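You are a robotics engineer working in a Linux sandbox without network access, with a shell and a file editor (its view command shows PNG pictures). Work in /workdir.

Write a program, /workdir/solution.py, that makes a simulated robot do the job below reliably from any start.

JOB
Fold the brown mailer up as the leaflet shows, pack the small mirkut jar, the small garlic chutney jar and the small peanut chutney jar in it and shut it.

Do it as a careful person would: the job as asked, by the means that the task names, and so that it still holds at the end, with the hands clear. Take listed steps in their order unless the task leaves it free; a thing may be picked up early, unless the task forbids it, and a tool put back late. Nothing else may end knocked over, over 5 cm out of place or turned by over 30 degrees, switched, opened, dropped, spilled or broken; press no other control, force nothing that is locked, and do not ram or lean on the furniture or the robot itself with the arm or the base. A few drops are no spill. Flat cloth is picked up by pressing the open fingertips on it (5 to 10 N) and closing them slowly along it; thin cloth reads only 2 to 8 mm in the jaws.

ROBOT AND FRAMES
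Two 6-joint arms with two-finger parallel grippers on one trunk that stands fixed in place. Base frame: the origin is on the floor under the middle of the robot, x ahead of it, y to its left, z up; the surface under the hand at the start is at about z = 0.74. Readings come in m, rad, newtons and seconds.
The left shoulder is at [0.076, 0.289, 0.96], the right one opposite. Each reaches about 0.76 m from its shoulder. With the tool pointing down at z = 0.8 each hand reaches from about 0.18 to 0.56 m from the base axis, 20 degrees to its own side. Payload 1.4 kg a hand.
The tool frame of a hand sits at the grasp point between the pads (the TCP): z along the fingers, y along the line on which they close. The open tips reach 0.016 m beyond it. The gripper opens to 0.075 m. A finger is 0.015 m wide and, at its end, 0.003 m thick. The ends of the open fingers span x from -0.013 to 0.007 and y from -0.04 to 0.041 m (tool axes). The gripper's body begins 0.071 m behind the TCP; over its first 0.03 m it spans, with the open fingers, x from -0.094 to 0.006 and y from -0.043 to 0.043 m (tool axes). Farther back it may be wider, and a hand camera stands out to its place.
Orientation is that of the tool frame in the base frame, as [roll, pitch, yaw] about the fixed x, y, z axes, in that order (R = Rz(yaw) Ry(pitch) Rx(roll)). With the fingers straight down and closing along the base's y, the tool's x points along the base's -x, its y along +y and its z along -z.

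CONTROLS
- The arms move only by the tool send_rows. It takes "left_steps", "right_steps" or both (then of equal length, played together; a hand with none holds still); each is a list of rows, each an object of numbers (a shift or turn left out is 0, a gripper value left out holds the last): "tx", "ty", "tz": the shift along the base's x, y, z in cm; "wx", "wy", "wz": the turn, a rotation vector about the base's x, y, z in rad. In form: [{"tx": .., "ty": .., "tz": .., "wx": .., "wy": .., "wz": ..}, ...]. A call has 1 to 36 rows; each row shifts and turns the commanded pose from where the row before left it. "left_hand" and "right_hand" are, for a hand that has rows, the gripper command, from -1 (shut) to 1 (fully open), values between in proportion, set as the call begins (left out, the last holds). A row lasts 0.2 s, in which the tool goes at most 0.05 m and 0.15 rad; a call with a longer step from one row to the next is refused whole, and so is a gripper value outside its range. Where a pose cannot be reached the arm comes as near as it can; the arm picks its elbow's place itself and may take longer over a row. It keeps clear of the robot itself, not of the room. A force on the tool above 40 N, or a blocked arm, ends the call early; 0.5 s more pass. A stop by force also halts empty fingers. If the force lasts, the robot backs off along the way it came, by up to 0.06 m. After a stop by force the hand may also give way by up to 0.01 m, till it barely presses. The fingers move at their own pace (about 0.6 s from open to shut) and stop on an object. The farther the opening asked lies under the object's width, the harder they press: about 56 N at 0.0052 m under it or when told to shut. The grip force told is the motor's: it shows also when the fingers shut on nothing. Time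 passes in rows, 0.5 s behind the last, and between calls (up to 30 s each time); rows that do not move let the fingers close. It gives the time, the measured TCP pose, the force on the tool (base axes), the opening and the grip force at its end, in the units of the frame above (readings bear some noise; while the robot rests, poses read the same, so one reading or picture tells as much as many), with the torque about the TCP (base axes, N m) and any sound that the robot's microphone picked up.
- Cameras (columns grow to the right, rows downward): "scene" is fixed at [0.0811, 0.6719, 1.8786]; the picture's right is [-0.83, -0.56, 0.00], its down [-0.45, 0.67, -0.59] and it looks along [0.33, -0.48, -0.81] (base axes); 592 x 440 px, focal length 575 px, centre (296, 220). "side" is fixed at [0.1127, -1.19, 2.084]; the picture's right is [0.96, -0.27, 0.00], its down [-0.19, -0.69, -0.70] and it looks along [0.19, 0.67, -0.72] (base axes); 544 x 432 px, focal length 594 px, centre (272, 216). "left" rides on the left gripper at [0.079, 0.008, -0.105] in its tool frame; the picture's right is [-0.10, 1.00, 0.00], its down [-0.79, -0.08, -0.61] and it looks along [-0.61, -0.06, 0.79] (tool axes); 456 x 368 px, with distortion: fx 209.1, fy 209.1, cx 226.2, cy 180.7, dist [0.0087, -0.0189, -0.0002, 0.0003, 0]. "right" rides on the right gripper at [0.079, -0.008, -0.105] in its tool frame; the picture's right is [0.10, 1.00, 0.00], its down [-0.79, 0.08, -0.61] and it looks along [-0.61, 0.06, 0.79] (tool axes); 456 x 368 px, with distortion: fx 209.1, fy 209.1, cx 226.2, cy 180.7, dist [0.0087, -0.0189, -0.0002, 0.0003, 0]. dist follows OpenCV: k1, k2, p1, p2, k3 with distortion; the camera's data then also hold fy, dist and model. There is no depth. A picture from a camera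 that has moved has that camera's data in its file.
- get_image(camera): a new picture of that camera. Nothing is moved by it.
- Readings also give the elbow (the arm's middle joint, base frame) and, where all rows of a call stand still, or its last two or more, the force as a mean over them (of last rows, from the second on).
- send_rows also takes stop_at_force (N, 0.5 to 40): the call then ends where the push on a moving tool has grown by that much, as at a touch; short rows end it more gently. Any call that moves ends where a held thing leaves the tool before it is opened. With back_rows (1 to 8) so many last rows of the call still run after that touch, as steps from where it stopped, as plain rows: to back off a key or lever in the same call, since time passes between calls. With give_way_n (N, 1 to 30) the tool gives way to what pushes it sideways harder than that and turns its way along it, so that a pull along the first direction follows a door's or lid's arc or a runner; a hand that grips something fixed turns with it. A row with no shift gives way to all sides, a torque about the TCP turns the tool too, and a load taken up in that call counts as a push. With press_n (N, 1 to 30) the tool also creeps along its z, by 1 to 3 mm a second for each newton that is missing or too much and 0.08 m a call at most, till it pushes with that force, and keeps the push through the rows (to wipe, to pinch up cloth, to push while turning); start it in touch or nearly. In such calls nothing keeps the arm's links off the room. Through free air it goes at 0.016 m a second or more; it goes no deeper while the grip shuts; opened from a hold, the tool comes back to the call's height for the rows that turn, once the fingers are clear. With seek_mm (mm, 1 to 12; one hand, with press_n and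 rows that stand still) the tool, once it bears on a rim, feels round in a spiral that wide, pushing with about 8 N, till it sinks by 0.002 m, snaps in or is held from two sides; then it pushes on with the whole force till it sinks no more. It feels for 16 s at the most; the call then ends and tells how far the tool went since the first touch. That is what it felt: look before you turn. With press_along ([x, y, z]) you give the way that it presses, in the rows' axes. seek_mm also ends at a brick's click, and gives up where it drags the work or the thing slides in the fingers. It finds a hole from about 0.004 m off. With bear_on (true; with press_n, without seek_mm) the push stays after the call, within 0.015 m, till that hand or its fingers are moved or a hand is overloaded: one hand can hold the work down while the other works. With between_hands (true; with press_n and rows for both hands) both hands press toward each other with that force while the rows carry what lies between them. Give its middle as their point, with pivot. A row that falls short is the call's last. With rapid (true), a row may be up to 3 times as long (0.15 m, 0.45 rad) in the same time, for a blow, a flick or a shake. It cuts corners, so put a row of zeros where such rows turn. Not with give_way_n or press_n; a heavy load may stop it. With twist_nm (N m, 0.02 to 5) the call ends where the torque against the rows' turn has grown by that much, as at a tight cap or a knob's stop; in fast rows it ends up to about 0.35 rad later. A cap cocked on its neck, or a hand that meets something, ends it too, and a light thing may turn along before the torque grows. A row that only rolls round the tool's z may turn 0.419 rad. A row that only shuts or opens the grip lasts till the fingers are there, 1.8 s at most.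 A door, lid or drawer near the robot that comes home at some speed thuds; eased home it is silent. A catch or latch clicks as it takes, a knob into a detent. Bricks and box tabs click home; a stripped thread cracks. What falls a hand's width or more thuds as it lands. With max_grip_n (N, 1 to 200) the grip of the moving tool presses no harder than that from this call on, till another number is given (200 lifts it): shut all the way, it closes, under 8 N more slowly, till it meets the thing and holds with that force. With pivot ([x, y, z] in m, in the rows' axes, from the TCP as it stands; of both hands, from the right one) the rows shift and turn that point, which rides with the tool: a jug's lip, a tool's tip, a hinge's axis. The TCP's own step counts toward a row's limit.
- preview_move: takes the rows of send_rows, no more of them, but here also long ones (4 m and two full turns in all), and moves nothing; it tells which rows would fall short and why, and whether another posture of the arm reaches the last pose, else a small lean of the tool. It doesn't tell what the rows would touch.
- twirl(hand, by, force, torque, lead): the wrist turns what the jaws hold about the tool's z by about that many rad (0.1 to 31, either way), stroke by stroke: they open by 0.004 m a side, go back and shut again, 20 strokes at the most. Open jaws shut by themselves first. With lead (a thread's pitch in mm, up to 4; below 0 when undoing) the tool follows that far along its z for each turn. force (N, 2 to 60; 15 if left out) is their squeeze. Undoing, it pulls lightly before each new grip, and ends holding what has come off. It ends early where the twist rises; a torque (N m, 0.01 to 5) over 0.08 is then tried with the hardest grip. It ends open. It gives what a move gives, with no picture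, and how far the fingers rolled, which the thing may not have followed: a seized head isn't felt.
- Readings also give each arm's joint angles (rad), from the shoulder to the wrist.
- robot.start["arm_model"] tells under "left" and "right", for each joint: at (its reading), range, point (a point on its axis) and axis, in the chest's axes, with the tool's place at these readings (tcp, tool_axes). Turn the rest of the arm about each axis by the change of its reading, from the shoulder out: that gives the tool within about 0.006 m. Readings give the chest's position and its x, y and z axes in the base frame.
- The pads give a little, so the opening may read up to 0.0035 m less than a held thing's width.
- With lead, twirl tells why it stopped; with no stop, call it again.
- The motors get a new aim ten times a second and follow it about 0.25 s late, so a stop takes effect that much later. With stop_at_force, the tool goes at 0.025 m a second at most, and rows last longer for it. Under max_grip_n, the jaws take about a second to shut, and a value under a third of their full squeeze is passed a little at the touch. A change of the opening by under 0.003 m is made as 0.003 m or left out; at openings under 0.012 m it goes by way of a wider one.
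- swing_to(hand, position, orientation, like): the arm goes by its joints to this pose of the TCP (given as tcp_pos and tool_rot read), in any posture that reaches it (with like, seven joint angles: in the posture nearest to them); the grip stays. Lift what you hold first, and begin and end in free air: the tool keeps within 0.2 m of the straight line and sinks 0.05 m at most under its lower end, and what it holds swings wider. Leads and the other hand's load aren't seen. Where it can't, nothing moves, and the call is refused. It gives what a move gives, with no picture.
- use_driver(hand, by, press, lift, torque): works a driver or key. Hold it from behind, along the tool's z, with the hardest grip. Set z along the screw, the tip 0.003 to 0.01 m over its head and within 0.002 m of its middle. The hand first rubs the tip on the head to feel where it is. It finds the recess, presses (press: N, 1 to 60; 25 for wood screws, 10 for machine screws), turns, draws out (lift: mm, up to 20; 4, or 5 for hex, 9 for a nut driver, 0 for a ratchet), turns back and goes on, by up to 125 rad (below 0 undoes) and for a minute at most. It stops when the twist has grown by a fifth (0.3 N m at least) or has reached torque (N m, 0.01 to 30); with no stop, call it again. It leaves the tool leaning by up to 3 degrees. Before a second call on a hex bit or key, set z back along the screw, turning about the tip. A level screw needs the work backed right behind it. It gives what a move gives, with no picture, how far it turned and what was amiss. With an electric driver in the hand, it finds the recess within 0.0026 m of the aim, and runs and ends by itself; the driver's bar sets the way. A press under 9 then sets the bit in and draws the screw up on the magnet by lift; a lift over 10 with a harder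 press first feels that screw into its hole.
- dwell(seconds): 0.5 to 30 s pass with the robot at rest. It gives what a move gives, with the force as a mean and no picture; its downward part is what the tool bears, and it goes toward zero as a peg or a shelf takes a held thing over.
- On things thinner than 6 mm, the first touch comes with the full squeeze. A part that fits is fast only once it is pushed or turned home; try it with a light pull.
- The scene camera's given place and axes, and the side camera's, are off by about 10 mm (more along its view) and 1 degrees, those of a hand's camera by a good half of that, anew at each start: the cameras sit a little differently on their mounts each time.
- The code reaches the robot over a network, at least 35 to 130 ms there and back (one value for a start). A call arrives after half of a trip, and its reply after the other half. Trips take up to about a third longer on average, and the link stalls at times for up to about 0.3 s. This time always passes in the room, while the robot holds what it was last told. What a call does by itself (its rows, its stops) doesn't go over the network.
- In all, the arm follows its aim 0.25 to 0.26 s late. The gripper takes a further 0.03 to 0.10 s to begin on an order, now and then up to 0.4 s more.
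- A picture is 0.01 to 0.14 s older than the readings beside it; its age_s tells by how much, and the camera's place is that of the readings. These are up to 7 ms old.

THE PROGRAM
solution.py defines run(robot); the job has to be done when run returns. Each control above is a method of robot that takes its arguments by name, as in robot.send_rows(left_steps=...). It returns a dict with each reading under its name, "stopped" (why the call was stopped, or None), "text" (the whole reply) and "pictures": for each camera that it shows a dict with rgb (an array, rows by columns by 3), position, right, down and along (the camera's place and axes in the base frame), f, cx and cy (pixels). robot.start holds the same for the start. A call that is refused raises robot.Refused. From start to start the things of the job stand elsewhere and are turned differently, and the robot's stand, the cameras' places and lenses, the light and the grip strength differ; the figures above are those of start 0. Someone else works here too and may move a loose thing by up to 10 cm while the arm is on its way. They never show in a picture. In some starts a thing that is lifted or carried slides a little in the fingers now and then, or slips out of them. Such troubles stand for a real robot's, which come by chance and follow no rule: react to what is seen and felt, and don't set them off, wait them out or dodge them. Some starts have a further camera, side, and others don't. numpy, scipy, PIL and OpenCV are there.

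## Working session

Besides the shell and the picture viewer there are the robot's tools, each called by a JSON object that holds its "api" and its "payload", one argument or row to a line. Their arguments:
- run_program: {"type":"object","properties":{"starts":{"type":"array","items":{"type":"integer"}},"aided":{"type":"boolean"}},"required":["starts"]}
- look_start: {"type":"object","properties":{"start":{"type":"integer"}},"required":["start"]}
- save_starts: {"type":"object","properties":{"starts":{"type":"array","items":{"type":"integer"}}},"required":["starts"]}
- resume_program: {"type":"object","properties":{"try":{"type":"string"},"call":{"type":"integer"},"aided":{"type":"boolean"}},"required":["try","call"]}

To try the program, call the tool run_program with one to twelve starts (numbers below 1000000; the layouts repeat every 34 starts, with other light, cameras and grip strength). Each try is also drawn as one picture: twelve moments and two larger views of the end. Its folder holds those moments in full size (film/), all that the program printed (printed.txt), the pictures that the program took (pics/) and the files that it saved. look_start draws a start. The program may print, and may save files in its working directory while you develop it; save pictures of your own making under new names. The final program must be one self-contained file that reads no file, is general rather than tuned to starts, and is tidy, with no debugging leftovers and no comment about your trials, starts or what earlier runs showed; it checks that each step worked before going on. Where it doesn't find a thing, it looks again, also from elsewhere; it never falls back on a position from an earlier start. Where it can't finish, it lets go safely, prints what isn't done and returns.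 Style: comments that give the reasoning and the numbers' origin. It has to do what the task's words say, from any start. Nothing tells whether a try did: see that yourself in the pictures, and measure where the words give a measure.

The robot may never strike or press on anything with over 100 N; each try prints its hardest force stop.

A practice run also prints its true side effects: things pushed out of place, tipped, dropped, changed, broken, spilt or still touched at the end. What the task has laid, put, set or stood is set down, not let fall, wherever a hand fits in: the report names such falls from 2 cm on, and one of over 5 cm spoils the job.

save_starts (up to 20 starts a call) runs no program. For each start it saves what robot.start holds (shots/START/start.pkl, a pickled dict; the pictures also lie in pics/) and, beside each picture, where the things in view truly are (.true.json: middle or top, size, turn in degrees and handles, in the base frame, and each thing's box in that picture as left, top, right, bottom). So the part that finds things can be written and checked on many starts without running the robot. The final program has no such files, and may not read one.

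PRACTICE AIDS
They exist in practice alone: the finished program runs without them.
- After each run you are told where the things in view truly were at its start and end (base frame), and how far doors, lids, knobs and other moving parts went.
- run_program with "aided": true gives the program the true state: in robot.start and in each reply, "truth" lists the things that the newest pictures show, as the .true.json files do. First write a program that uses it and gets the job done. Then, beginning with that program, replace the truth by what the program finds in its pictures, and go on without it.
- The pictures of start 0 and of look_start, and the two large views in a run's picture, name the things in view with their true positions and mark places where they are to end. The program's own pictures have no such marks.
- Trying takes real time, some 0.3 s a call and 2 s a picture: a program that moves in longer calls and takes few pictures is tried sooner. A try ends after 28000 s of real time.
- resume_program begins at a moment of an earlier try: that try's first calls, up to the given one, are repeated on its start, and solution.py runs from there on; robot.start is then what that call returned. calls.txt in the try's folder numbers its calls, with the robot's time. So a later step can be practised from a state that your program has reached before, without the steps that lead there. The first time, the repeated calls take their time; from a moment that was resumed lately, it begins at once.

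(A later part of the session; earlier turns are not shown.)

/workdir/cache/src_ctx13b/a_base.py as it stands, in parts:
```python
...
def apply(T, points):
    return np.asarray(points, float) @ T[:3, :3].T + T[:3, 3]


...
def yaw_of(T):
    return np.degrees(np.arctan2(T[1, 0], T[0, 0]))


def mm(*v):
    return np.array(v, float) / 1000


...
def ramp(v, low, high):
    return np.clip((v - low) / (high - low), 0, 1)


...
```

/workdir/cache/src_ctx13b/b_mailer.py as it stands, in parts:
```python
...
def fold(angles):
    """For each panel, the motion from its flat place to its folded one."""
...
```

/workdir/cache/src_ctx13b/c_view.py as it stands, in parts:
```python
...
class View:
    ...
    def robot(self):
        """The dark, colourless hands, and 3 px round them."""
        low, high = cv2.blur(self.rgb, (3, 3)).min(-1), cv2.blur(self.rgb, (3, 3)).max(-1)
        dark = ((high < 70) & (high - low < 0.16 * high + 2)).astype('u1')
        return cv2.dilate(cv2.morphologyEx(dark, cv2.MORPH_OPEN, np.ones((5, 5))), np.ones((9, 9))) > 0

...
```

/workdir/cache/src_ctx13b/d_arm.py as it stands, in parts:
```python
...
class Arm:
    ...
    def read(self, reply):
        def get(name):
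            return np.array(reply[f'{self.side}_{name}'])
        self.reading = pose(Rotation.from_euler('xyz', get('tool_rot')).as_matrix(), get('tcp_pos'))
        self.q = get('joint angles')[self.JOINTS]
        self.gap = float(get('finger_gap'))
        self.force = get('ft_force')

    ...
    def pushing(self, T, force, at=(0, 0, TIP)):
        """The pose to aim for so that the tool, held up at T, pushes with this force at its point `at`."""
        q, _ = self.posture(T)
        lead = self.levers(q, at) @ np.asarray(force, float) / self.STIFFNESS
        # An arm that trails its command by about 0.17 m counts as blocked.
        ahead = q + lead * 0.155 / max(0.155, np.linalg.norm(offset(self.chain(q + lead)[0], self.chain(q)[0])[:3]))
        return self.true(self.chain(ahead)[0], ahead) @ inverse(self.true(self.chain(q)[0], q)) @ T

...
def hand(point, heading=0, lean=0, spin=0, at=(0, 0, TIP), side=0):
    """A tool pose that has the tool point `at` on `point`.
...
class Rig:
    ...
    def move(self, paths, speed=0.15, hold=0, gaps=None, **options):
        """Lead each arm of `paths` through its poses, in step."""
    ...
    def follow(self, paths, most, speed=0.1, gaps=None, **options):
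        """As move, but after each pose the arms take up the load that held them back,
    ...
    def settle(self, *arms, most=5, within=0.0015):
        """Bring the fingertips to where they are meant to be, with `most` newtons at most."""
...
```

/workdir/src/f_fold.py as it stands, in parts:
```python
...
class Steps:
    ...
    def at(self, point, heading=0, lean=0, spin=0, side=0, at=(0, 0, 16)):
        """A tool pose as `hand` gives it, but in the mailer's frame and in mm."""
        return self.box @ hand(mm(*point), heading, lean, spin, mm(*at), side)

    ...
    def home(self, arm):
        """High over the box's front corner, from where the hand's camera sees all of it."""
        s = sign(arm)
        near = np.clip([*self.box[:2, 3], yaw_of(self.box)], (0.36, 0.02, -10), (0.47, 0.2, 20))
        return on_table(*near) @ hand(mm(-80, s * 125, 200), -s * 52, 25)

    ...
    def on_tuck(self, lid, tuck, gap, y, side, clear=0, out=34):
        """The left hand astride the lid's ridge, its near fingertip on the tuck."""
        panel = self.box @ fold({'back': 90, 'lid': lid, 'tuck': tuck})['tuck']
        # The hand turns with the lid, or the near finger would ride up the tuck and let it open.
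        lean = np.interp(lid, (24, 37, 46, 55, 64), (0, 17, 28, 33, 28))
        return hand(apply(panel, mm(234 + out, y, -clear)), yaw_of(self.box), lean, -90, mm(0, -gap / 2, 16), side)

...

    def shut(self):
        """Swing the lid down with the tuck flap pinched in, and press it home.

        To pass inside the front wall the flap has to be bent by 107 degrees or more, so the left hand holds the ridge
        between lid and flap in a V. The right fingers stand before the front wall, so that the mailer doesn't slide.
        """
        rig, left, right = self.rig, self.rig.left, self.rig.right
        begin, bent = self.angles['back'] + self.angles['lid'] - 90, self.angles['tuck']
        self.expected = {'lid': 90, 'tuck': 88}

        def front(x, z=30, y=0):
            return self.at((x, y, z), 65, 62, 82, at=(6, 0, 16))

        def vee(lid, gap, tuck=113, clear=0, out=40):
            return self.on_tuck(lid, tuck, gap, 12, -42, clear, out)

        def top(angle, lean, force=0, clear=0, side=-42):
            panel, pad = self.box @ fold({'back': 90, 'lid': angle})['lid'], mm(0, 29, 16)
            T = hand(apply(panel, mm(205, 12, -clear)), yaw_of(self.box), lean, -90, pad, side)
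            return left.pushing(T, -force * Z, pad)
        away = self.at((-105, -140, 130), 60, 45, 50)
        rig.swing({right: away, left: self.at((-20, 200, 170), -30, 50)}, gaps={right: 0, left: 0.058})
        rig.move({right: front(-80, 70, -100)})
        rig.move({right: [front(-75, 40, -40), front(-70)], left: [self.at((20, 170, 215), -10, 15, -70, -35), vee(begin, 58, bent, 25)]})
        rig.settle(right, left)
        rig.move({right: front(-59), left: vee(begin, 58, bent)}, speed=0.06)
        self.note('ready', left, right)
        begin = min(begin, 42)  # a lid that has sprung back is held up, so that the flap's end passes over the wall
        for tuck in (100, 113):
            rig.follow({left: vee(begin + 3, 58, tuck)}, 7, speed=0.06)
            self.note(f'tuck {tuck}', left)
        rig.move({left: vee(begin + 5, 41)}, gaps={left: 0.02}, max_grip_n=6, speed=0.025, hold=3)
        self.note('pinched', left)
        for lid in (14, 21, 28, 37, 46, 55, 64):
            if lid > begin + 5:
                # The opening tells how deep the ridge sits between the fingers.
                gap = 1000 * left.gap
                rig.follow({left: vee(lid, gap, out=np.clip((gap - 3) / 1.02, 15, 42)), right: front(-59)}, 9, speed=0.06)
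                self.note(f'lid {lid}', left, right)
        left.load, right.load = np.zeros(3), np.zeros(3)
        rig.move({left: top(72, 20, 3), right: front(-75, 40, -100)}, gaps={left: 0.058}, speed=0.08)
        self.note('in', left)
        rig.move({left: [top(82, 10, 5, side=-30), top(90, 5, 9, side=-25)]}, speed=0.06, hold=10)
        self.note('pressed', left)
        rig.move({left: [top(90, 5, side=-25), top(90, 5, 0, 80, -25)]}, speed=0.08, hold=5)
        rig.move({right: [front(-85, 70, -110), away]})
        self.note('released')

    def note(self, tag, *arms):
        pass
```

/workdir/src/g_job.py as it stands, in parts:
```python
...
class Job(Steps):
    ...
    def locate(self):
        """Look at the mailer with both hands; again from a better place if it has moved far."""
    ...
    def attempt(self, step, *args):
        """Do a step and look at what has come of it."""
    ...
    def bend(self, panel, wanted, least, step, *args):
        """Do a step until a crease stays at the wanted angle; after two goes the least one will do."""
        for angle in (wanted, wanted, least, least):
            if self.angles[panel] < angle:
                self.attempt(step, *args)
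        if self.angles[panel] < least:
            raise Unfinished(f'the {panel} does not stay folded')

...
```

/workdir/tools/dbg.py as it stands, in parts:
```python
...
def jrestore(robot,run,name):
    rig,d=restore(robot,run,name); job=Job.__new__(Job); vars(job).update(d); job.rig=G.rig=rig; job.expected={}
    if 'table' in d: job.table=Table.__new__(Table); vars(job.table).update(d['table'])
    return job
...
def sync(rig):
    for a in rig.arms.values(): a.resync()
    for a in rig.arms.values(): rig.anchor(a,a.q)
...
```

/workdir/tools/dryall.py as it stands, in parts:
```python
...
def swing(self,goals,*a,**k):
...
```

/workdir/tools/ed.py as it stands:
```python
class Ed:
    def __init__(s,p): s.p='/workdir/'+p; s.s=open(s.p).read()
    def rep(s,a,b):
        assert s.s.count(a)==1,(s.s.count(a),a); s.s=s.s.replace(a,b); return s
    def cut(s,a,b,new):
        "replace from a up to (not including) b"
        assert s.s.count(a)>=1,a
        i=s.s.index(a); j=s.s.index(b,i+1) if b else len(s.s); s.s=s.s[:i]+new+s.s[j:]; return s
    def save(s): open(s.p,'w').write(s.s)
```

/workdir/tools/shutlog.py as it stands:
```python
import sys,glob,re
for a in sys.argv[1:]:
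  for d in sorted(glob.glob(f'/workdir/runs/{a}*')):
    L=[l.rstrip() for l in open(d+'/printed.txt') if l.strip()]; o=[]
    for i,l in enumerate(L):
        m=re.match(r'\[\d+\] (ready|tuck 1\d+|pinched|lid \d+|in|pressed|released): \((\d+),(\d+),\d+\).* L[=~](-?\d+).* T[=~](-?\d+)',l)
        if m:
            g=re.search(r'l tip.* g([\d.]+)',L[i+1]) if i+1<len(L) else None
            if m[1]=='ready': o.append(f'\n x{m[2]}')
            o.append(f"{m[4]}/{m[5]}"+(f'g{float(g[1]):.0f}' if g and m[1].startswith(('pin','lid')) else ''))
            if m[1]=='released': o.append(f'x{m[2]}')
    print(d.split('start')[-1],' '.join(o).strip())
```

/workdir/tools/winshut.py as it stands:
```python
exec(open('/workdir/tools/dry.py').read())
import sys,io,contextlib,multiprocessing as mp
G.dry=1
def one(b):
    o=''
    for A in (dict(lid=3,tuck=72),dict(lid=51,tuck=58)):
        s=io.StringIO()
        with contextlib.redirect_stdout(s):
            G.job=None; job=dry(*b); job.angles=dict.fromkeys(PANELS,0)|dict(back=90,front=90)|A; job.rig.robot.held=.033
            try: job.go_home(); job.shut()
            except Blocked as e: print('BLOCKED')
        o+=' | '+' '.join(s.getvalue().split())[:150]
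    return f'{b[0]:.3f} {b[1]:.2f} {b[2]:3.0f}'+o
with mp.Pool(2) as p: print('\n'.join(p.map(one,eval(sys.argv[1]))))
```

```bash
cd /workdir && python3 - <<'E'
exec(open('/workdir/tools/ed.py').read())
s=open('src/f_fold.py').read()
a=s.index("    def shut(self):"); b=s.index("    def note(self, tag")
s=s[:a]+'''    def shut(self):
        """Swing the lid down with the tuck flap pinched in, and press it home.

        To pass inside the front wall the flap has to be bent by 107 degrees or more, so the left hand holds the ridge
        between lid and flap in a V. The right fingers stand by the mailer so that it doesn't slide: before it while
        the lid is upright, behind it if the lid is half shut already, where the push on the flap is a level one.
        """
        rig, left, right = self.rig, self.rig.left, self.rig.right
        begin, bent = self.angles['back'] + self.angles['lid'] - 90, self.angles['tuck']
        half_shut = begin > 25
        self.expected = {'lid': 90, 'tuck': 88}

        def stop(clear=0, up=0, out=0):
            if half_shut:
                return self.at((63 + clear, -35 - out, 52 + up), 70, 44, -45)
            return self.at((-59 - clear, -out, 30 + up), 65, 62, 82, at=(6, 0, 16))

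        def vee(lid, gap, tuck=113, clear=0, out=40):
            return self.on_tuck(lid, tuck, gap, -10 if half_shut else 12, -42, clear, out)

        def top(angle, lean, force=0, clear=0, side=-42):
            panel, pad = self.box @ fold({'back': 90, 'lid': angle})['lid'], mm(0, 29, 16)
            T = hand(apply(panel, mm(205, 12, -clear)), yaw_of(self.box), lean, -90, pad, side)
            return left.pushing(T, -force * Z, pad)
        away = self.at((-105, -140, 130), 60, 45, 50)
        rig.swing({right: away, left: self.at((-20, 200, 170), -30, 50)}, gaps={right: 0, left: 0.058})
        rig.move({right: stop(21, 40, 100)})
        rig.move({right: [stop(16, 10, 40), stop(11)], left: [self.at((20, 170, 215), -10, 15, -70, -35), vee(begin, 58, bent, 25)]})
        rig.settle(right, left)
        rig.move({right: stop(), left: vee(begin, 58, bent)}, speed=0.06)
        self.note('ready', left, right)
        begin = min(begin, 42)  # beyond this the flap's end would not pass over the front wall
        for tuck in (100, 113):
            rig.follow({left: vee(begin + 3, 58, tuck), right: stop()}, 7, speed=0.06)
            self.note(f'tuck {tuck}', left, right)
        rig.move({left: vee(begin + 5, 41)}, gaps={left: 0.016}, max_grip_n=6, speed=0.025, hold=3)
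        self.note('pinched', left)
        for lid in (14, 21, 28, 37, 46, 55, 64):
            if lid > begin + 5:
                # The opening tells how deep the ridge sits between the fingers. The V wedges them off, so aim deeper.
                gap = 1000 * left.gap
                depth = np.clip((gap - 3) / 1.02 + 4 * ramp(lid, 21, 37), 18, 42)
                rig.follow({left: vee(lid, gap, out=depth), right: stop()}, 9, speed=0.06)
                self.note(f'lid {lid}', left, right)
        left.load, right.load = np.zeros(3), np.zeros(3)
        rig.move({left: top(72, 20, 3), right: stop(16, 10, 100)}, gaps={left: 0.058}, speed=0.08)
        self.note('in', left)
        rig.move({left: [top(82, 10, 5, side=-30), top(90, 5, 9, side=-25)]}, speed=0.06, hold=10)
        self.note('pressed', left)
        rig.move({left: [top(90, 5, side=-25), top(90, 5, 0, 80, -25)]}, speed=0.08, hold=5)
        rig.move({right: [stop(26, 40, 110), away]})
        self.note('released')

'''+s[b:]
open('src/f_fold.py','w').write(s)
E
grep -n "def ramp" -A3 src/a_base.py
tools/mk.sh <<'E'
def run(robot):
    job=jrestore(robot,'083_start45','shut2' if robot.start['t']>1100 else 'shut'); sync(job.rig); job.locate()
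    try: job.bend('lid',83,83,job.shut)
    except Unfinished: pass
    print('\n'*1900)
E
python3 tools/winshut.py "[(x,y,a) for x in (.42,.45,.47) for y,a in ((.085,-4),(.12,3),(.148,10))]"; python3 tools/dryall.py .43 .12 3 shut
```

```text
100:def ramp(v, low, high):
101-    return np.clip((v - low) / (high - low), 0, 1)
102-
103-
0.420 0.09  -4 | DECK 20 mm DECK 17 mm DECK 17 mm DECK 17 mm | 
0.420 0.12   3 |  | 
0.420 0.15  10 |  | 
0.450 0.09  -4 |  | 
0.450 0.12   3 |  | 
0.450 0.15  10 |  | MISS 2 mm [15] ready r:j3=1
0.470 0.09  -4 | [13] ready l:j4=6 | 
0.470 0.12   3 |  | 
0.470 0.15  10 |  | MISS 7 mm MISS 13 mm MISS 7 mm [15] ready r:j3=1 MISS 7 mm [16] tuck 100 r:j3=1 MISS 7 mm [17] tuck 113 r:j3=1 MISS 7 mm [19] lid 55 r:j3=1 MISS 7 mm 
shut
time 35.49999999999999
```

{"api": "resume_program", "payload": {
  "try": "083_start45",
  "call": 1155,
  "aided": true
}}

```text
start 45: the program ran to its end; ended at 1239 s after 114 calls; force stops 0; side effects: gift tray was pushed out of place; picture: runs/086_start45/film.png
truly, at the start (base frame, m): brown mailer middle [0.494, 0.239, 0.741], turned -79.0 degrees; small mirkut jar middle [0.415, -0.104, 0.766], turned -149.0 degrees; brown mailer inside top [0.498, 0.239, 0.743], turned -79.0 degrees; small garlic chutney jar middle [0.43, -0.185, 0.766], turned -149.0 degrees; small peanut chutney jar middle [0.445, -0.265, 0.766], turned -149.0 degrees; jar tray middle [0.43, -0.185, 0.747], turned -79.0 degrees; brown mailer right front ear middle [0.429, 0.105, 0.741], turned to -0.0 degrees (shut 90.0, open 0.0); brown mailer front wall middle [0.406, 0.222, 0.741], turned to 0.0 degrees (shut 90.0, open 0.0); brown mailer right outer wall middle [0.518, 0.109, 0.741], turned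 to -0.0 degrees (shut 90.0, open 0.0); brown mailer left front ear middle [0.385, 0.341, 0.741], turned to -0.0 degrees (shut 90.0, open 0.0); brown mailer right wall top middle [0.525, 0.073, 0.741], turned to 0.0 degrees (shut 90.0, open 0.0); brown mailer right inner wall middle [0.531, 0.037, 0.741], turned to 0.0 degrees (shut 90.0, open 0.0); brown mailer left outer wall middle [0.47, 0.369, 0.741], turned to -0.0 degrees (shut 90.0, open 0.0); brown mailer right back ear middle [0.603, 0.137, 0.741], turned to 0.0 degrees (shut 90.0, open 0.0); brown mailer back wall middle [0.582, 0.255, 0.741], turned to -0.0 degrees (shut 90.0, open 0.0); brown mailer left wall top middle [0.463, 0.405, 0.741], turned to 0.0 degrees (shut 90.0, open 0.0)
truly, at the end (base frame, m): brown mailer middle [0.467, 0.124, 0.741], turned -108.0 degrees; small mirkut jar middle [0.481, 0.172, 0.765], turned -118.0 degrees; brown mailer inside top [0.471, 0.123, 0.743], turned -108.0 degrees; small garlic chutney jar middle [0.464, 0.121, 0.765], turned -104.0 degrees; small peanut chutney jar middle [0.451, 0.073, 0.765], turned -96.0 degrees; brown mailer right lid wing middle [0.438, 0.046, 0.82], turned to 97.1 degrees (shut 90.0, open 0.0); brown mailer tuck flap middle [0.408, 0.143, 0.86], turned to 58.2 degrees (shut 90.0, open 0.0); brown mailer right wall top middle [0.438, 0.034, 0.809], turned to 90.0 degrees (shut 90.0, open 0.0); brown mailer left lid wing middle [0.489, 0.205, 0.82], turned to 97.7 degrees (shut 90.0, open 0.0); brown mailer left wall top middle [0.497, 0.215, 0.809], turned to 84.7 degrees (shut 90.0, open 0.0); brown mailer right outer wall middle [0.437, 0.03, 0.775], turned to 89.6 degrees (shut 90.0, open 0.0); brown mailer lid middle [0.477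, 0.121, 0.84], turned to 53.8 degrees (shut 90.0, open 0.0); brown mailer left outer wall middle [0.498, 0.218, 0.775], turned to 89.6 degrees (shut 90.0, open 0.0); brown mailer front wall middle [0.414, 0.141, 0.775], turned to 90.9 degrees (shut 90.0, open 0.0); brown mailer back wall middle [0.521, 0.107, 0.775], turned to 91.1 degrees (shut 90.0, open 0.0); jar tray middle [0.554, -0.217, 0.747], turned -99.0 degrees
truly, parts that move: brown mailer right front ear turns from 90 (shut) to 0 (open) degrees: -0 at the start, -0 to -0 on the way, -0 at the end; brown mailer front wall turns from 90 (shut) to 0 (open) degrees: 0 at the start, 0 to 91.2 on the way, 90.9 at the end; brown mailer right outer wall turns from 90 (shut) to 0 (open) degrees: -0 at the start, -0 to 89.6 on the way, 89.6 at the end; brown mailer left front ear turns from 90 (shut) to 0 (open) degrees: -0 at the start, -0 to -0 on the way, -0 at the end; brown mailer right wall top turns from 90 (shut) to 0 (open) degrees: 0 at the start, 0 to 90 on the way, 90 at the end; brown mailer right inner wall turns from 90 (shut) to 0 (open) degrees: 0 at the start, 0 to 0 on the way, 0 at the end; brown mailer left outer wall turns from 90 (shut) to 0 (open) degrees: -0 at the start, -0 to 89.6 on the way, 89.6 at the end; brown mailer right back ear turns from 90 (shut) to 0 (open) degrees: 0 at the start, 0 to 0 on the way, 0 at the end
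rfe~90 lfe~90 rbe~90 lbe~90 rO=90 rT=90 rI~89 lO=90 lT=85 lI~95 L=86 rW=97 lW=98 T=51
    l tip[-57.6  15.2  71.8] lag[-28.9   7.6 -27.2][3. 7. 1.] E[-0.8 -0.4 -8.8] g57.9
[1200] released: (467,124,0) y-18 t0 F=91 B=91 rfe~90 lfe~90 rbe~90 lbe~90 rO=90 rT=90 rI~89 lO=90 lT=85 lI~95 L=54 rW=97 lW=98 T=58
LOC [1203] shut: (455,130,-17) lT85>90 lI95>90 L54 rW97>104 T58
== shut3 call 1229
BLOCKED a place is out of reach
LOC [1221] shut: (455,130,-17) lT85>90 lI95>90 L54 rW97>104 T58
== shut4 call 1249
BLOCKED a place is out of reach
LOC [1239] shut: (455,130,-17) lT85>90 lI95>90 L54 rW97>104 T58
```

```bash
cd /workdir && python3 tools/shutlog.py 086; python3 tools/lg.py 086 'ready' 'released' | cut -c1-20,95-260
```

```text
45 x448 51/65 58/84 64/96 65/96g33 68/95g23 70/94g20 80/73 86/50 53/58 x458 
 x457 53/64 61/83 65/95 66/95g29 67/95g17 67/95g16 81/73 86/51 54/58 x467
##### 086_start45

[1144] ready: (448,185 lI~95 L=51 rW=97 lW=98 T=65 l tip[-44 -11 140] lag[0 1 -2] E[-0 0 0] g57.0 r tip[70 -36 48] lag[-6 2 4] E[-1 -0 0] g0.0
[1145] tuck 100: (44lT=85 lI~95 L=58 rW=97 lW=98 T=84 l tip[-29 -12 127] lag[10 2 1] E[3 -0 -2 ] g57.0 r tip[70 -36 48] lag[-7 2 4] E[-2 -1 2] g0.0
[1146] tuck 113: (45 lT=85 lI~95 L=64 rW=97 lW=98 T=96 l tip[-25 -10 117] lag[13 -0 6] E[5 -0 -1] g57.3 r tip[70 -36 50] lag[-7 1 2] E[-4 -1 2 ] g0.0
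[1148] pinched: (458lT=85 lI~95 L=65 rW=97 lW=98 T=96 l tip[-30 -7 111] lag[8 -3 6 ] E[4 -1 -1] g33.0
[1149] lid 55: (461,T=85 lI~95 L=68 rW=97 lW=98 T=95 l tip[-35 -6 104] lag[6 -4 5] E[6 -3 -2] g23.0 r tip[74 -38 54] lag[-11 3 -2] E[-5 -1 2 ] g0.0
[1151] lid 64: (462,T=85 lI~95 L=70 rW=97 lW=98 T=94 l tip[-36 -8 102 ] lag[0 -2 -3] E[8 -5 -6] g20.5 r tip[74 -38 54] lag[-10 3 -2] E[-6 -0 2 ] g0.0
[1153] in: (458,126, lI~95 L=80 rW=97 lW=98 T=73 l tip[-54 16 80] lag[-8 3 -8] E[-0 -0 -2] g58.2
[1157] pressed: (458lT=85 lI~95 L=86 rW=97 lW=98 T=50 l tip[-57 16 72] lag[-30 13 -27] E[-1 -0 -9] g58.2
[1164] released: (45 lT=85 lI~95 L=53 rW=97 lW=98 T=58
```

```bash
cd /workdir && python3 - <<'E'
exec(open('/workdir/tools/ed.py').read())
Ed('src/f_fold.py').cut("        rig.move({right: stop(21, 40, 100)})\n","        self.note('pinched', left)\n","""        rig.move({right: stop(21, 40, 100)})
        out = 54 if half_shut else 40
        rig.move({right: [stop(16, 10, 40), stop(11)],
                  left: [self.at((20, 170, 215), -10, 15, -70, -35), vee(begin, 58, bent, 25, out)]})
        rig.settle(right, left)
        rig.move({right: stop(), left: vee(begin, 58, bent, 0, out)}, speed=0.06)
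        self.note('ready', left, right)
        # A half-shut lid gives under the push until the flap is square to it; then the finger's friction lifts it.
        bends = ((begin + 7, 72), (begin + 6, 86), (48, 97), (40, 106), (36, 113)) if half_shut else ((begin + 3, 100), (begin + 3, 113))
        for begin, tuck in bends:
            rig.follow({left: vee(begin, 58, tuck, 0, out)}, 7, speed=0.06)
            self.note(f'tuck {tuck}', left, right)
        rig.move({left: vee(begin + 2, out + 1, out=out)}, gaps={left: 0.016}, max_grip_n=6, speed=0.025, hold=3)
""").rep("if lid > begin + 5:","if lid > begin + 2:").save()
E
sed -n '/bends = /,/for lid in/p' src/f_fold.py; sed -i 's/tuck 1\\d+/tuck \\d+/' tools/shutlog.py
tools/mk.sh <<'E'
def run(robot):
    job=jrestore(robot,'083_start45','shut2' if robot.start['t']>1100 else 'shut'); sync(job.rig); job.locate()
    job.attempt(job.shut)
    print('\n'*1900)
E
python3 tools/winshut.py "[(.44,.12,3)]"
```

```text
        bends = ((begin + 7, 72), (begin + 6, 86), (48, 97), (40, 106), (36, 113)) if half_shut else ((begin + 3, 100), (begin + 3, 113))
        for begin, tuck in bends:
            rig.follow({left: vee(begin, 58, tuck, 0, out)}, 7, speed=0.06)
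            self.note(f'tuck {tuck}', left, right)
        rig.move({left: vee(begin + 2, out + 1, out=out)}, gaps={left: 0.016}, max_grip_n=6, speed=0.025, hold=3)
        self.note('pinched', left)
        for lid in (14, 21, 28, 37, 46, 55, 64):
0.440 0.12   3 |  | 
```

{"api": "resume_program", "payload": {
  "try": "083_start45",
  "call": 1155,
  "aided": true
}}

```text
start 45: the program ran to its end; ended at 1169 s after 46 calls; force stops 0; side effects: gift tray was pushed out of place; picture: runs/087_start45/film.png
truly, at the start (base frame, m): brown mailer middle [0.494, 0.239, 0.741], turned -79.0 degrees; small mirkut jar middle [0.415, -0.104, 0.766], turned -149.0 degrees; brown mailer inside top [0.498, 0.239, 0.743], turned -79.0 degrees; small garlic chutney jar middle [0.43, -0.185, 0.766], turned -149.0 degrees; small peanut chutney jar middle [0.445, -0.265, 0.766], turned -149.0 degrees; jar tray middle [0.43, -0.185, 0.747], turned -79.0 degrees; brown mailer right front ear middle [0.429, 0.105, 0.741], turned to -0.0 degrees (shut 90.0, open 0.0); brown mailer front wall middle [0.406, 0.222, 0.741], turned to 0.0 degrees (shut 90.0, open 0.0); brown mailer right outer wall middle [0.518, 0.109, 0.741], turned to -0.0 degrees (shut 90.0, open 0.0); brown mailer left front ear middle [0.385, 0.341, 0.741], turned to -0.0 degrees (shut 90.0, open 0.0); brown mailer right wall top middle [0.525, 0.073, 0.741], turned to 0.0 degrees (shut 90.0, open 0.0); brown mailer right inner wall middle [0.531, 0.037, 0.741], turned to 0.0 degrees (shut 90.0, open 0.0); brown mailer left outer wall middle [0.47, 0.369, 0.741], turned to -0.0 degrees (shut 90.0, open 0.0); brown mailer right back ear middle [0.603, 0.137, 0.741], turned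 to 0.0 degrees (shut 90.0, open 0.0); brown mailer back wall middle [0.582, 0.255, 0.741], turned to -0.0 degrees (shut 90.0, open 0.0); brown mailer left wall top middle [0.463, 0.405, 0.741], turned to 0.0 degrees (shut 90.0, open 0.0)
truly, at the end (base frame, m): brown mailer right wall top middle [0.442, 0.033, 0.809], turned to 90.0 degrees (shut 90.0, open 0.0); brown mailer left wall top middle [0.467, 0.222, 0.809], turned to 84.7 degrees (shut 90.0, open 0.0); brown mailer left front ear middle [0.436, 0.226, 0.774], turned to 89.5 degrees (shut 90.0, open 0.0); brown mailer right lid wing middle [0.445, 0.044, 0.782], turned to 97.1 degrees (shut 90.0, open 0.0); brown mailer right outer wall middle [0.441, 0.03, 0.775], turned to 89.6 degrees (shut 90.0, open 0.0); brown mailer right inner wall middle [0.442, 0.037, 0.776], turned to 89.4 degrees (shut 90.0, open 0.0); brown mailer left lid wing middle [0.467, 0.21, 0.782], turned to 97.6 degrees (shut 90.0, open 0.0); brown mailer left inner wall middle [0.467, 0.218, 0.776], turned to 94.6 degrees (shut 90.0, open 0.0); brown mailer left outer wall middle [0.467, 0.225, 0.775], turned to 89.6 degrees (shut 90.0, open 0.0); brown mailer lid middle [0.455, 0.128, 0.806], turned to 91.5 degrees (shut 90.0, open 0.0); brown mailer front wall middle [0.398, 0.135, 0.775], turned to 89.4 degrees (shut 90.0, open 0.0); brown mailer tuck flap middle [0.401, 0.135, 0.774], turned to 88.1 degrees (shut 90.0, open 0.0); brown mailer back wall middle [0.51, 0.12, 0.775], turned to 90.9 degrees (shut 90.0, open 0.0); jar tray middle [0.554, -0.217, 0.747], turned -99.0 degrees
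truly, parts that move: brown mailer right front ear turns from 90 (shut) to 0 (open) degrees: -0 at the start, -0 to -0 on the way, -0 at the end; brown mailer front wall turns from 90 (shut) to 0 (open) degrees: 0 at the start, 0 to 91 on the way, 89.4 at the end; brown mailer right outer wall turns from 90 (shut) to 0 (open) degrees: -0 at the start, -0 to 89.6 on the way, 89.6 at the end; brown mailer left front ear turns from 90 (shut) to 0 (open) degrees: -0 at the start, -0 to 89.5 on the way, 89.5 at the end; brown mailer right wall top turns from 90 (shut) to 0 (open) degrees: 0 at the start, 0 to 90 on the way, 90 at the end; brown mailer right inner wall turns from 90 (shut) to 0 (open) degrees: 0 at the start, 0 to 89.4 on the way, 89.4 at the end; brown mailer left outer wall turns from 90 (shut) to 0 (open) degrees: -0 at the start, -0 to 89.6 on the way, 89.6 at the end; brown mailer right back ear turns from 90 (shut) to 0 (open) degrees: 0 at the start, 0 to 0 on the way, 0 at the end
 B=91 rfe~90 lfe~90 rbe~90 lbe~90 rO=90 rT=90 rI~89 lO=90 lT=85 lI~95 L=79 rW=97 lW=98 T=99
    l tip[-53.4  13.2  80.8] lag[-9.2  5.6 -9.4][1. 3. 1.] E[-0.4  0.5 -1.5] g58.2
[1159] pressed: (454,128,0) y-8 t0 F=89 B=91 rfe~90 lfe~90 rbe~90 lbe~90 rO=90 rT=90 rI~89 lO=90 lT=85 lI~95 L=92 rW=97 lW=98 T=88
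    l tip[-60.6  17.   64.8] lag[-26.3  11.5 -20.5][3. 6. 1.] E[-1.2  0.1 -6.2] g58.2
[1166] released: (454,128,0) y-8 t0 F=89 B=91 rfe~90 lfe~90 rbe~90 lbe~90 rO=90 rT=90 rI~89 lO=90 lT=85 lI~95 L=92 rW=97 lW=98 T=88
LOC [1168] shut: (442,133,-7) ERR[3.6 0.  0.7] lT85>90 lI95>90 L92 T88>101
```

```bash
cd /workdir && python3 tools/lg.py 087 'ready' 'released' | sed -E 's/ F[=~].* lI[=~][0-9]+//; s/ [rl]W[=~][0-9]+//g' | cut -c1-190
```

```text
##### 087_start45

[1141] ready: (446,126,0) y-1 L=51 T=63 l tip[-57 -11 136] lag[-0 1 -2] E[-0 0 -0] g57.0 r tip[66 -35 48 ] lag[-3 0 4 ] E[-1 -0 1] g0.0
[1143] tuck 72: (446,126,0) y-1 L=60 T=76 l tip[-57 -10 107] lag[2 0 -2 ] E[2 -1 -3] g57.0 r tip[66 -35 48] lag[-3 0 4] E[-1 -0 1] g0.0
[1144] tuck 86: (446,126,0) y-1 L=64 T=83 l tip[-52 -10 95 ] lag[6 0 4] E[2 -0 -1 ] g57.0 r tip[66 -35 48] lag[-3 0 4] E[-1 -0 1] g0.0
[1145] tuck 97: (446,126,0) y-1 L=62 T=92 l tip[-38 -11 110] lag[6 1 4] E[3 -0 -1] g57.0 r tip[66 -35 48 ] lag[-3 0 4 ] E[-1 -0 1] g0.0
[1146] tuck 106: (446,126,0) y-1 L=54 T=106 l tip[-23 -11 118] lag[4 1 1] E[3 0 -1] g57.3 r tip[67 -35 48] lag[-4 0 4] E[-1 -0 1] g0.0
[1147] tuck 113: (446,127,0) y-1 L=51 T=115 l tip[-14 -11 120] lag[4 1 0] E[4 -0 -2] g57.3 r tip[68 -35 48] lag[-5 0 4] E[-1 -0 1] g0.0
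[1148] pinched: (455,129,0) y-5 L=55 T=115 l tip[-16 -7 114] lag[3 -3 4] E[4 -0 -1 ] g40.0
[1150] lid 46: (456,130,0) y-6 L=56 T=115 l tip[-21 -6 115 ] lag[-0 -4 3] E[3 -1 -1] g31.7 r tip[74 -36 50] lag[-11 1 2] E[-4 -1 2] g0.0
[1151] lid 55: (456,129,0) y-6 L=60 T=115 l tip[-27 -7 109] lag[-2 -3 0] E[2 -2 -1] g31.7 r tip[71 -37 52] lag[-8 2 0] E[-4 -1 2] g0.0
[1153] lid 64: (456,128,0) y-7 L=72 T=115 l tip[-31 -8 94] lag[-1 -2 -2] E[4 -3 -3] g28.2 r tip[69 -37 54] lag[-6 2 -2] E[-5 -0 2] g0.0
[1155] in: (454,128,0) y-8 L=79 T=99 l tip[-53 13 81] lag[-9 6 -9] E[-0 0 -2] g58.2
[1159] pressed: (454,128,0) y-8 L=92 T=88 l tip[-61 17 65] lag[-26 12 -20] E[-1 0 -6] g58.2
[1166] released: (454,128,0) y-8 L=92 T=88
```

```bash
cd /workdir && python3 - <<'E'
exec(open('/workdir/tools/ed.py').read())
Ed('src/f_fold.py').rep("vee(begin + 2, out + 1, out=out)","vee(begin + 2, 41, out=out)").rep("""        bends = ((begin + 7, 72), (begin + 6, 86), (48, 97), (40, 106), (36, 113)) if half_shut else ((begin + 3, 100), (begin + 3, 113))
        for begin, tuck in bends:
""","""        giving = (begin + 5, 72), (begin + 4, 86), (47, 97), (40, 106), (36, 113)
        for begin, tuck in giving if half_shut else ((begin + 3, 100), (begin + 3, 113)):
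""").save()
E
cat > tools/odd.py <<'E'
"odd.py RUN : per start, only repeated steps, stops and errors"
import sys,subprocess,re
t=subprocess.run(['python3','/workdir/tools/lg.py',sys.argv[1]],capture_output=True,text=True).stdout
for part in t.split('##### ')[1:]:
    L=part.split('\n'); names=[(l.split()+['',''])[1] for l in L[2:] if l.strip()]
    normal='raise_front set_front raise_back back_ear front_ear back_ear front_ear lift_side square_up side lift_side side pack_jar pack_jar pack_jar tuck wing wing shut'.split()
    extra={n:names.count(n)-normal.count(n) for n in set(names) if not n.startswith('(') and names.count(n)!=normal.count(n)}
    odd=[f"{l.split()[1] if l[0].isdigit() else 'setup'}:{m}" for l in L[1:] if l.strip() for m in re.findall(r"<(?!'click|left)[^>]{0,45}|BLOCKED[ a-z]*|ERR\[[^]]*\]|Not done.*|FAILED.*|SHORT\w*|DECK \d+|MISS \d+",l)]
    print(L[0],extra,'|',' '.join(dict.fromkeys(odd))[:520])
E
python3 tools/odd.py 083 | grep -v start45
```

```text
083_start40 {'pack_jar': 1, 'stand_up': 2, 'recentre': 1} | setup:<row 2 (right hand): the force on the tool pas raise_front:ERR[5. -0.2 0.2] set_front:ERR[3.3 -0.2 0.8] pack_jar:BLOCKED a hand was stopped
083_start42 {'recentre': 1} | (363,120,1):SHORTrb raise_front:ERR[4.5 -0.2 -0.2] set_front:ERR[3.9 0.1 -0.8] lift_side:ERR[4. -0.8 -0.5] lift_side:<row 1 (right hand): the force on the tool pas
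083_start43 {'back_ear': 1, 'pack_jar': 1, 'stand_up': 1} | setup:<row 2 (left hand): the force on the tool pass raise_front:ERR[4. 0.3 -0.2] set_front:ERR[3.3 0.5 -0.7] raise_back:<row 5 (left hand): the arm was blocked (forea raise_back:BLOCKED a hand was stopped pack_jar:BLOCKED a hand was stopped
083_start50 {'recentre': 1} | 
083_start52 {'pack_jar': 1, 'stand_up': 1, 'recentre': 1} | pack_jar:BLOCKED a hand was stopped
083_start61 {'recentre': 2} | raise_front:ERR[4.9 -0.4 0. ] lift_side:<row 6 (right hand): the force on the tool pas
083_start62 {} | raise_front:ERR[7.5 -0.6 0. ] set_front:ERR[4.6 0.4 -0.5] tuck:SHORTlb
```

```bash
cd /workdir && for s in 40 43 52; do python3 tools/lg.py 083_start$s | grep -A3 -m1 "pack_jar.*BLOCKED\|BLOCKED.*pack_jar" | cut -c1-220; grep -a "fallen\|stood" runs/083_start$s/printed.txt | cut -c1-150; done; python3 tools/lg.py 083_start43 | sed -n 2,7p | cut -c1-330; grep -a "STOP" runs/083_start{40,42,43,61}/printed.txt | grep -v "left the tool" | cut -c1-250
```

```text
884 pack_jar (424,119,3) j <left> BLOCKED a hand was stopped: stopped in row 4  
913 pack_jar (424,119,3) 
937 stand_up (424,119,3) j 
970 pack_jar (424,119,3) 
   fallen [ 514. -236.  763.] [0. 5.] ('err', array([ 3.5,  0.1, -3. ]), 'true tilt', 0, 'yaw', 124.0)
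   fallen [ 440. -256.  763.] [0. 2.] ('err', array([ 1.1,  0.4, -3. ]), 'true tilt', 0, 'yaw', 124.0)
662 pack_jar (411,115,5) j <left> BLOCKED a hand was stopped: stopped in row 4  
688 pack_jar (411,115,5) 
755 stand_up (411,115,5) j 
794 pack_jar (412,115,5) jars [(([0.9, 45.1, 25. ]), 0), (([-0.2, -2. , 25. ]), 0), (([0.7, -49.2, 25. ]), 0)] 
   fallen [ 555. -268.  763.] [90. 88.] ('err', array([-3.3,  0.9, -4. ]), 'true tilt', 93, 'yaw', -6.0)
[729] stood: (408,120,0) y5 t0 F~89 B~89 rfe=90 lfe=90 rbe=90 lbe~90 rO=90 rT=89 rI=91 lO=90 lT=91 lI~88
   fallen [ 407. -109.  763.] [ 0. -5.] ('err', array([-1.9,  0.3,  1. ]), 'true tilt', 0, 'yaw', -134.0)
767 pack_jar (423,120,2) j <left> BLOCKED a hand was stopped: stopped in row 4  
796 pack_jar (423,120,2) 
819 stand_up (423,120,2) j 
850 pack_jar (423,120,2) jars [(([3.8, 46.9, 25. ]), 0), (([-1., 1., 25.]), 0), (([2.2, -48. , 25. ]), 0)] 
   fallen [ 327. -278.  763.] [  0. -10.] ('err', array([-0.1,  0.7, -3. ]), 'true tilt', 0, 'yaw', 84.0)
cal [(7, 2.1), (6, 2.3)] t t[-5.8 30.4 -0.4] t m <row 2 (left hand): the force on the tool passed its limit at 40 N (the> m 
128  (391,118,4) 
167 raise_front (414,114,2) ERR[4. 0.3 -0.2] F47 B19 t19 
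205 set_front (419,111,4) ERR[3.3 0.5 -0.7] F88 B19 rfe-14 lfe-14 t20 LOW body 11 
259 raise_back (407,113,6) F79 B88 rbe-13 lbe-13 t0 <row 5 (left hand): the arm was blocked (forearm on something outside)> BLOCKED a hand was stopped: stopped in row 5  
279 back_ear (407,113,6) B88 rbe-13 
runs/083_start40/printed.txt:   STOP stopped in row 2 (right hand): the force on the tool passed its limit at 40 N (the readings are from after the stop); the commanded pose is now the measured one
runs/083_start42/printed.txt:   STOP stopped in row 1 (right hand): the force on the tool passed its limit at 40 N (the readings are from after the stop); the commanded pose is now the measured one
runs/083_start43/printed.txt:   STOP stopped in row 2 (left hand): the force on the tool passed its limit at 40 N (the readings are from after the stop); the commanded pose is now the measured one
runs/083_start43/printed.txt:   STOP stopped in row 5 (left hand): the arm was blocked (forearm on something outside); the commanded pose is now the measured one
runs/083_start61/printed.txt:   STOP stopped in row 6 (right hand): the force on the tool passed its limit at 40 N (the readings are from after the stop); the commanded pose is now the measured one
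```

```bash
cd /workdir && f() { grep -a -n -B$3 -A$4 -m1 "$2" runs/083_start$1/printed.txt | sed -E 's/^[0-9]+[-:]//; s/ F[=~].*//; s/ +/ /g' | cut -c1-150; echo; }; f 43 "forearm" 5 2; f 43 "force on the tool" 5 3; f 40 "force on the tool" 4 3; f 42 "force on the tool" 3 3; f 61 "force on the tool" 3 3; sed -n '/def raise_back/,/def fold_front_ear/p' src/f_fold.py
```

```text
[248] back held: (405,117,0) y6 t0
 l tip[-29. 52.3 47.9] lag[-34.2 13.3 -22.6][ 4. 7. -1.] E[-3.1 0.3 -7.2] g0.0
[257] back: (404,118,0) y6 t0
LOC [259] raise_back: (407,113,6) F79 B88 rbe-13 lbe-13 t0
== fold_back_ear_r call 230
 extra {'the left forearm leant on something, up to 11 N': '', 'stopped in row 5 (left hand)': 'the arm was blocked (forearm on something outside); th
 STOP stopped in row 5 (left hand): the arm was blocked (forearm on something outside); the commanded pose is now the measured one
BLOCKED a hand was stopped: stopped in row 5 (left hand): the arm was blocked (forearm on something outside); the commanded pose is now the measured o

 l tip[ 0.4 85.7 5.3] lag[-0.5 -0.4 -1. ][-0. 0. 0.] E[ 0.1 -0.5 -6.6] g58.0
[112] held: (374,125,0) y7 t0 
 l tip[-3.6 86.8 5.7] lag[ 3.6 -0.4 -1.5][ 0. -1. 0.] E[ 0.6 -0.6 -7.3] g74.5
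[113] drag: (374,125,0) y8 t0 
 l tip[-0.7 88.4 7.1] lag[17.1 -3.8 -2.8][-1. -3. -0.] E[ 4.1 -2.7 -9.4] g74.5
 extra {'stopped in row 2 (left hand)': 'the force on the tool passed its limit at 40 N (the readings are from after the stop); the commanded pose is 
 STOP stopped in row 2 (left hand): the force on the tool passed its limit at 40 N (the readings are from after the stop); the commanded pose is now t
 mailer [389.6 117.9] 3 err [-1.1 0.1 -0.5]
LOC [128] : (391,118,4) 

 l tip[-2.6 88.6 4.4] lag[ 1.2 -1. -0.2][-0. -1. 0.] E[-0.1 -0.4 -6.3] g57.9
 extra {'left hand out of reach, approached as far as the arm can': "row 1 (row 1: the arm can't take that pose from this posture; short by 0.0 m and 
 mailer [403.5 164.9] 10 err [-1. -0.9 -0.2]
 mailer [406.5 165.9] 10 err [ 2. 0.1 -0.6]
 extra {'stopped in row 2 (right hand)': 'the force on the tool passed its limit at 40 N (the readings are from after the stop); the commanded pose is
 STOP stopped in row 2 (right hand): the force on the tool passed its limit at 40 N (the readings are from after the stop); the commanded pose is now 
 mailer [404. 163.9] 11 err [-0.6 0.1 0.1]
 mailer [405. 159.9] 11 err [ 0.4 -3.9 0.1]

 l tip[27.1 77.2 41.6] lag[ -6. 1. -11.1][ 1. 2. -0.] E[ 2. -0.5 -4.4] g50.5
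[632] 34: (419,137,0) y7 t0
 l tip[30.8 86.1 32.1] lag[ -5.9 3.9 -10.6][ 1. 2. -0.] E[ 1.9 0. -4. ] g33.5
 extra {'stopped in row 1 (right hand)': 'the force on the tool passed its limit at 40 N (the readings are from after the stop); the commanded pose is
 STOP stopped in row 1 (right hand): the force on the tool passed its limit at 40 N (the readings are from after the stop); the commanded pose is now 
[640] low: (423,136,0) y6 t0
 l tip[34.4 88.1 23.6] lag[-2.4 0.9 -1.6][-0. 1. 0.] E[-1.5 0.5 0.1] g24.2

 l tip[34.6 85.8 30.6] lag[-9.7 4.1 -9. ][ 1. 2. -0.] E[-0.3 0.2 -1.4] g32.3
 extra {'stopped in row 1 (left hand)': 'the held thing left the tool; the commanded pose is now the measured one'}
 STOP stopped in row 1 (left hand): the held thing left the tool; the commanded pose is now the measured one
 extra {'stopped in row 6 (right hand)': 'the force on the tool passed its limit at 40 N (the readings are from after the stop); the commanded pose is
 STOP stopped in row 6 (right hand): the force on the tool passed its limit at 40 N (the readings are from after the stop); the commanded pose is now 
[807] low: (430,109,0) y2 t0
 l tip[34.3 89. 23.2] lag[-2.3 -0. -1.2][ 0. 0. -0.] E[-2.6 -0.3 0.9] g24.1

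    def raise_back(self, seconds=20):
        """Lift the back wall by the lid, which serves as a lever, and press it over the bottom.

        Far from the crease a push would bend the lid's crease as well, so for the hard press the fingertips slide
        down the lid to 85 mm from the back crease.
        """
        rig, left, right, hook = self.rig, self.rig.left, self.rig.right, self.hook
        self.expected = {'bottom': 0, 'front': 80, 'back': 87, 'left back ear': -11, 'right back ear': -11}

        def roof(angle, radius, lean, spin, force=0):
            c, s = cs(angle)
            T = self.at((56.5 + radius * c + 1.5 * s, 52, 1.5 + radius * s - 1.5 * c), -85, lean, spin, at=(6, 0, 16))
            return self.push(left, T, (-0.8 * force * s, 0, force * c))
        hold, begin = self.hold_flap(right), min(self.angles['back'] - 8, 60)
        heading, lean = np.interp(begin, (13, 60), (-55, -72)), np.interp(begin, (13, 45), (68, 80))
        rig.swing({right: self.hover(hold), left: self.at((40, 200, 190), -50, 50, 50)}, gaps={right: 0, left: 0})
        self.hold_down(right, hold, (0, 4, -18))
        rig.move({left: raised(hook(begin, heading, lean, 160), 60)})
        rig.move({left: [hook(begin, heading, lean, 160), hook(begin, heading, lean)]}, speed=0.1)
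        rig.move({left: [hook(*a) for a in ((25, -60, 75), (45, -68, 80), (60, -72, 80), (75, -75, 80), (90, -78, 80),
                                            (105, -80, 80), (118, -85, 72)) if a[0] > begin + 5]})
        self.note('hooked', left)
        down = [roof(126, 195, 50, 70), roof(130, 150, 38, 50, 2), roof(134, 110, 30, 45, 3), roof(138, 85, 25, 45, 4)]
        rig.move({left: down}, speed=0.12)
        self.note('slid', left)
        rig.move({left: roof(148, 84, 25, 45, 11)}, speed=0.08)
        rig.dwell(seconds)
        self.note('back held', left)
        rig.move({left: down[::-1] + [hook(118, -85, 72), hook(100, -80, 80), hook(80, -75, 80), hook(80, -75, 80, 170)]})
        rig.move({left: self.at((-10, 190, 200), -50, 50, 50)})
        self.let_go(right, hold)
        self.note('back')

    def fold_back_ear(self, worker, holder):
        """Sweep a back ear in with the shut fingers.

        The wrist can't follow the whole turn in one stroke: the first draws the ear forward from behind, the second
        pushes it in from outside and holds it at 142 degrees.
        """
        rig, s = self.rig, sign(worker)
        name = worker.side + ' back ear'
        self.expected = {name: 82, 'back': 78}

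        def ear(angle, heading, lean, spin, clear, force=0, out=38, up=20):
            panel = self.box @ fold({'back': 84, name: angle})[name]
            T = hand(apply(panel, mm(56.5 + up, s * (95 + out), -clear)), yaw_of(self.box) - s * heading, lean, -s * spin)
            return worker.pushing(T, force * panel[:3, 2])
        hold = self.hold_inside(holder)
        begin = min(0, self.angles.get(name, 0))
        beside = ear(begin, 80, 48, -88, 18, out=68, up=35)
        rig.swing({holder: self.hover(hold), worker: self.shifted(beside, -45, s * 40, 80)}, gaps={holder: 0, worker: 0})
        self.hold_down(holder, hold, (0, s * 2, -20))
        rig.move({worker: [self.shifted(beside, -10, s * 20, 35), beside]}, speed=0.12)
        rig.settle(worker)
        rig.move({worker: ear(begin, 80, 47, -82, 22, out=33, up=24)}, speed=0.05)
        self.note('ready')
        rig.move({worker: [ear(*a, up=24) for a in ((20, 80, 47, -82, 8, 2, 34), (45, 76, 49, -84, 7, 2, 37),
                                                    (65, 60, 50, -85, 6, 2, 37))]}, speed=0.1, hold=3)
        self.note('hooked')
        rig.move({worker: [ear(45, 70, 49, -84, 10, out=42), self.at((15, s * 175, 30), -s * 70, 48, s * 84),
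                           self.at((5, s * 175, 30), -s * 72, 44, -s * 10), ear(30, 75, 44, 12, 20, out=44)]})
        self.note('again')
        rig.move({worker: [ear(*a) for a in ((45, 68, 44, 18, 5, 2), (85, 58, 44, 28, 4, 2), (115, 59, 44, 26, 4, 2),
                                             (142, 60, 44, 25, 3, 2))]}, speed=0.1, hold=25)
        self.note('ear held')
        rig.move({worker: [ear(100, 58, 44, 28, 10), ear(70, 58, 44, 28, 25), self.at((10, s * 170, 110), -s * 58, 35, -s * 20)]})
        self.let_go(holder, hold)

    def fold_front_ear(self, worker, holder):
```

```bash
cd /workdir && sed -n 229,240p runs/083_start43/calls.txt | cut -c1-160; grep -a -c "leant" runs/08[23]_*/printed.txt runs/076*/printed.txt | grep -v ":0"; grep -a "leant" runs/08[23]_*/printed.txt runs/076*/printed.txt | cut -c1-120; ls runs/083_start43/pics | sed -n 40,56p | tr '\n' ' '
```

```text
229 259.3 s get_image
230 259.3 s get_image
231 261.7 s preview_move
232 265.2 s send_rows
233 265.3 s preview_move
234 266.8 s send_rows
235 266.9 s preview_move
236 267.9 s send_rows
237 267.9 s preview_move
238 269.1 s send_rows
239 269.1 s preview_move
240 271.1 s send_rows
runs/082_start36/printed.txt:2
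runs/082_start38/printed.txt:1
runs/082_start39/printed.txt:1
runs/082_start41/printed.txt:2
runs/082_start57/printed.txt:1
runs/082_start63/printed.txt:3
runs/083_start40/printed.txt:1
runs/083_start42/printed.txt:3
runs/083_start43/printed.txt:4
runs/083_start45/printed.txt:1
runs/083_start52/printed.txt:1
runs/083_start62/printed.txt:2
runs/076_start47/printed.txt:3
runs/076_start48/printed.txt:2
runs/076_start51/printed.txt:1
runs/076_start55/printed.txt:1
runs/082_start36/printed.txt:   extra {'the left forearm leant on something, up to 5 N': ''}
runs/082_start36/printed.txt:   extra {'the left forearm leant on something, up to 11 N': ''}
runs/082_start38/printed.txt:   extra {'the left forearm leant on something, up to 6 N': ''}
runs/082_start39/printed.txt:   extra {'the left forearm leant on something, up to 10 N': ''}
runs/082_start41/printed.txt:   extra {'the left forearm leant on something, up to 8 N': ''}
runs/082_start41/printed.txt:   extra {'the left forearm leant on something, up to 7 N': ''}
runs/082_start57/printed.txt:   extra {'the left forearm leant on something, up to 9 N': ''}
runs/082_start63/printed.txt:   extra {'the left forearm leant on something, up to 5 N': ''}
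runs/082_start63/printed.txt:   extra {'the right forearm leant on something, up to 4 N': ''}
runs/082_start63/printed.txt:   extra {'the left forearm leant on something, up to 8 N': ''}
runs/083_start40/printed.txt:   extra {'the left forearm leant on something, up to 8 N': ''}
runs/083_start42/printed.txt:   extra {'the left forearm leant on something, up to 6 N': ''}
runs/083_start42/printed.txt:   extra {'the right forearm leant on something, up to 5 N': ''}
runs/083_start42/printed.txt:   extra {'the left forearm leant on something, up to 14 N': ''}
runs/083_start43/printed.txt:   extra {'the left forearm leant on something, up to 11 N': '', 'stopped in row 5 (left ha
runs/083_start43/printed.txt:   extra {'the left forearm leant on something, up to 7 N': ''}
runs/083_start43/printed.txt:   extra {'the right forearm leant on something, up to 5 N': ''}
runs/083_start43/printed.txt:   extra {'the left forearm leant on something, up to 9 N': ''}
runs/083_start45/printed.txt:   extra {'the right forearm leant on something, up to 4 N': ''}
runs/083_start52/printed.txt:   extra {'the right forearm leant on something, up to 4 N': ''}
runs/083_start62/printed.txt:   extra {'the left forearm leant on something, up to 10 N': ''}
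runs/083_start62/printed.txt:   extra {'the left forearm leant on something, up to 7 N': ''}
runs/076_start47/printed.txt:   extra {'the left forearm leant on something, up to 7 N': ''}
runs/076_start47/printed.txt:   extra {'the right forearm leant on something, up to 4 N': ''}
runs/076_start47/printed.txt:   extra {'the left forearm leant on something, up to 9 N': ''}
runs/076_start48/printed.txt:   extra {'the right forearm leant on something, up to 5 N': ''}
runs/076_start48/printed.txt:   extra {'the left forearm leant on something, up to 7 N': ''}
runs/076_start51/printed.txt:   extra {'the left forearm leant on something, up to 7 N': ''}
runs/076_start55/printed.txt:   extra {'the right forearm leant on something, up to 4 N': ''}
056_left.png 062_right.json 062_right.png 066_right.json 066_right.png 069_right.json 069_right.png 077_right.json 077_right.png 1010_left.json 1010_left.png 1011_right.json 1011_right.png 1014_right.json 1014_right.png 1021_right.json 1021_right.png 
```

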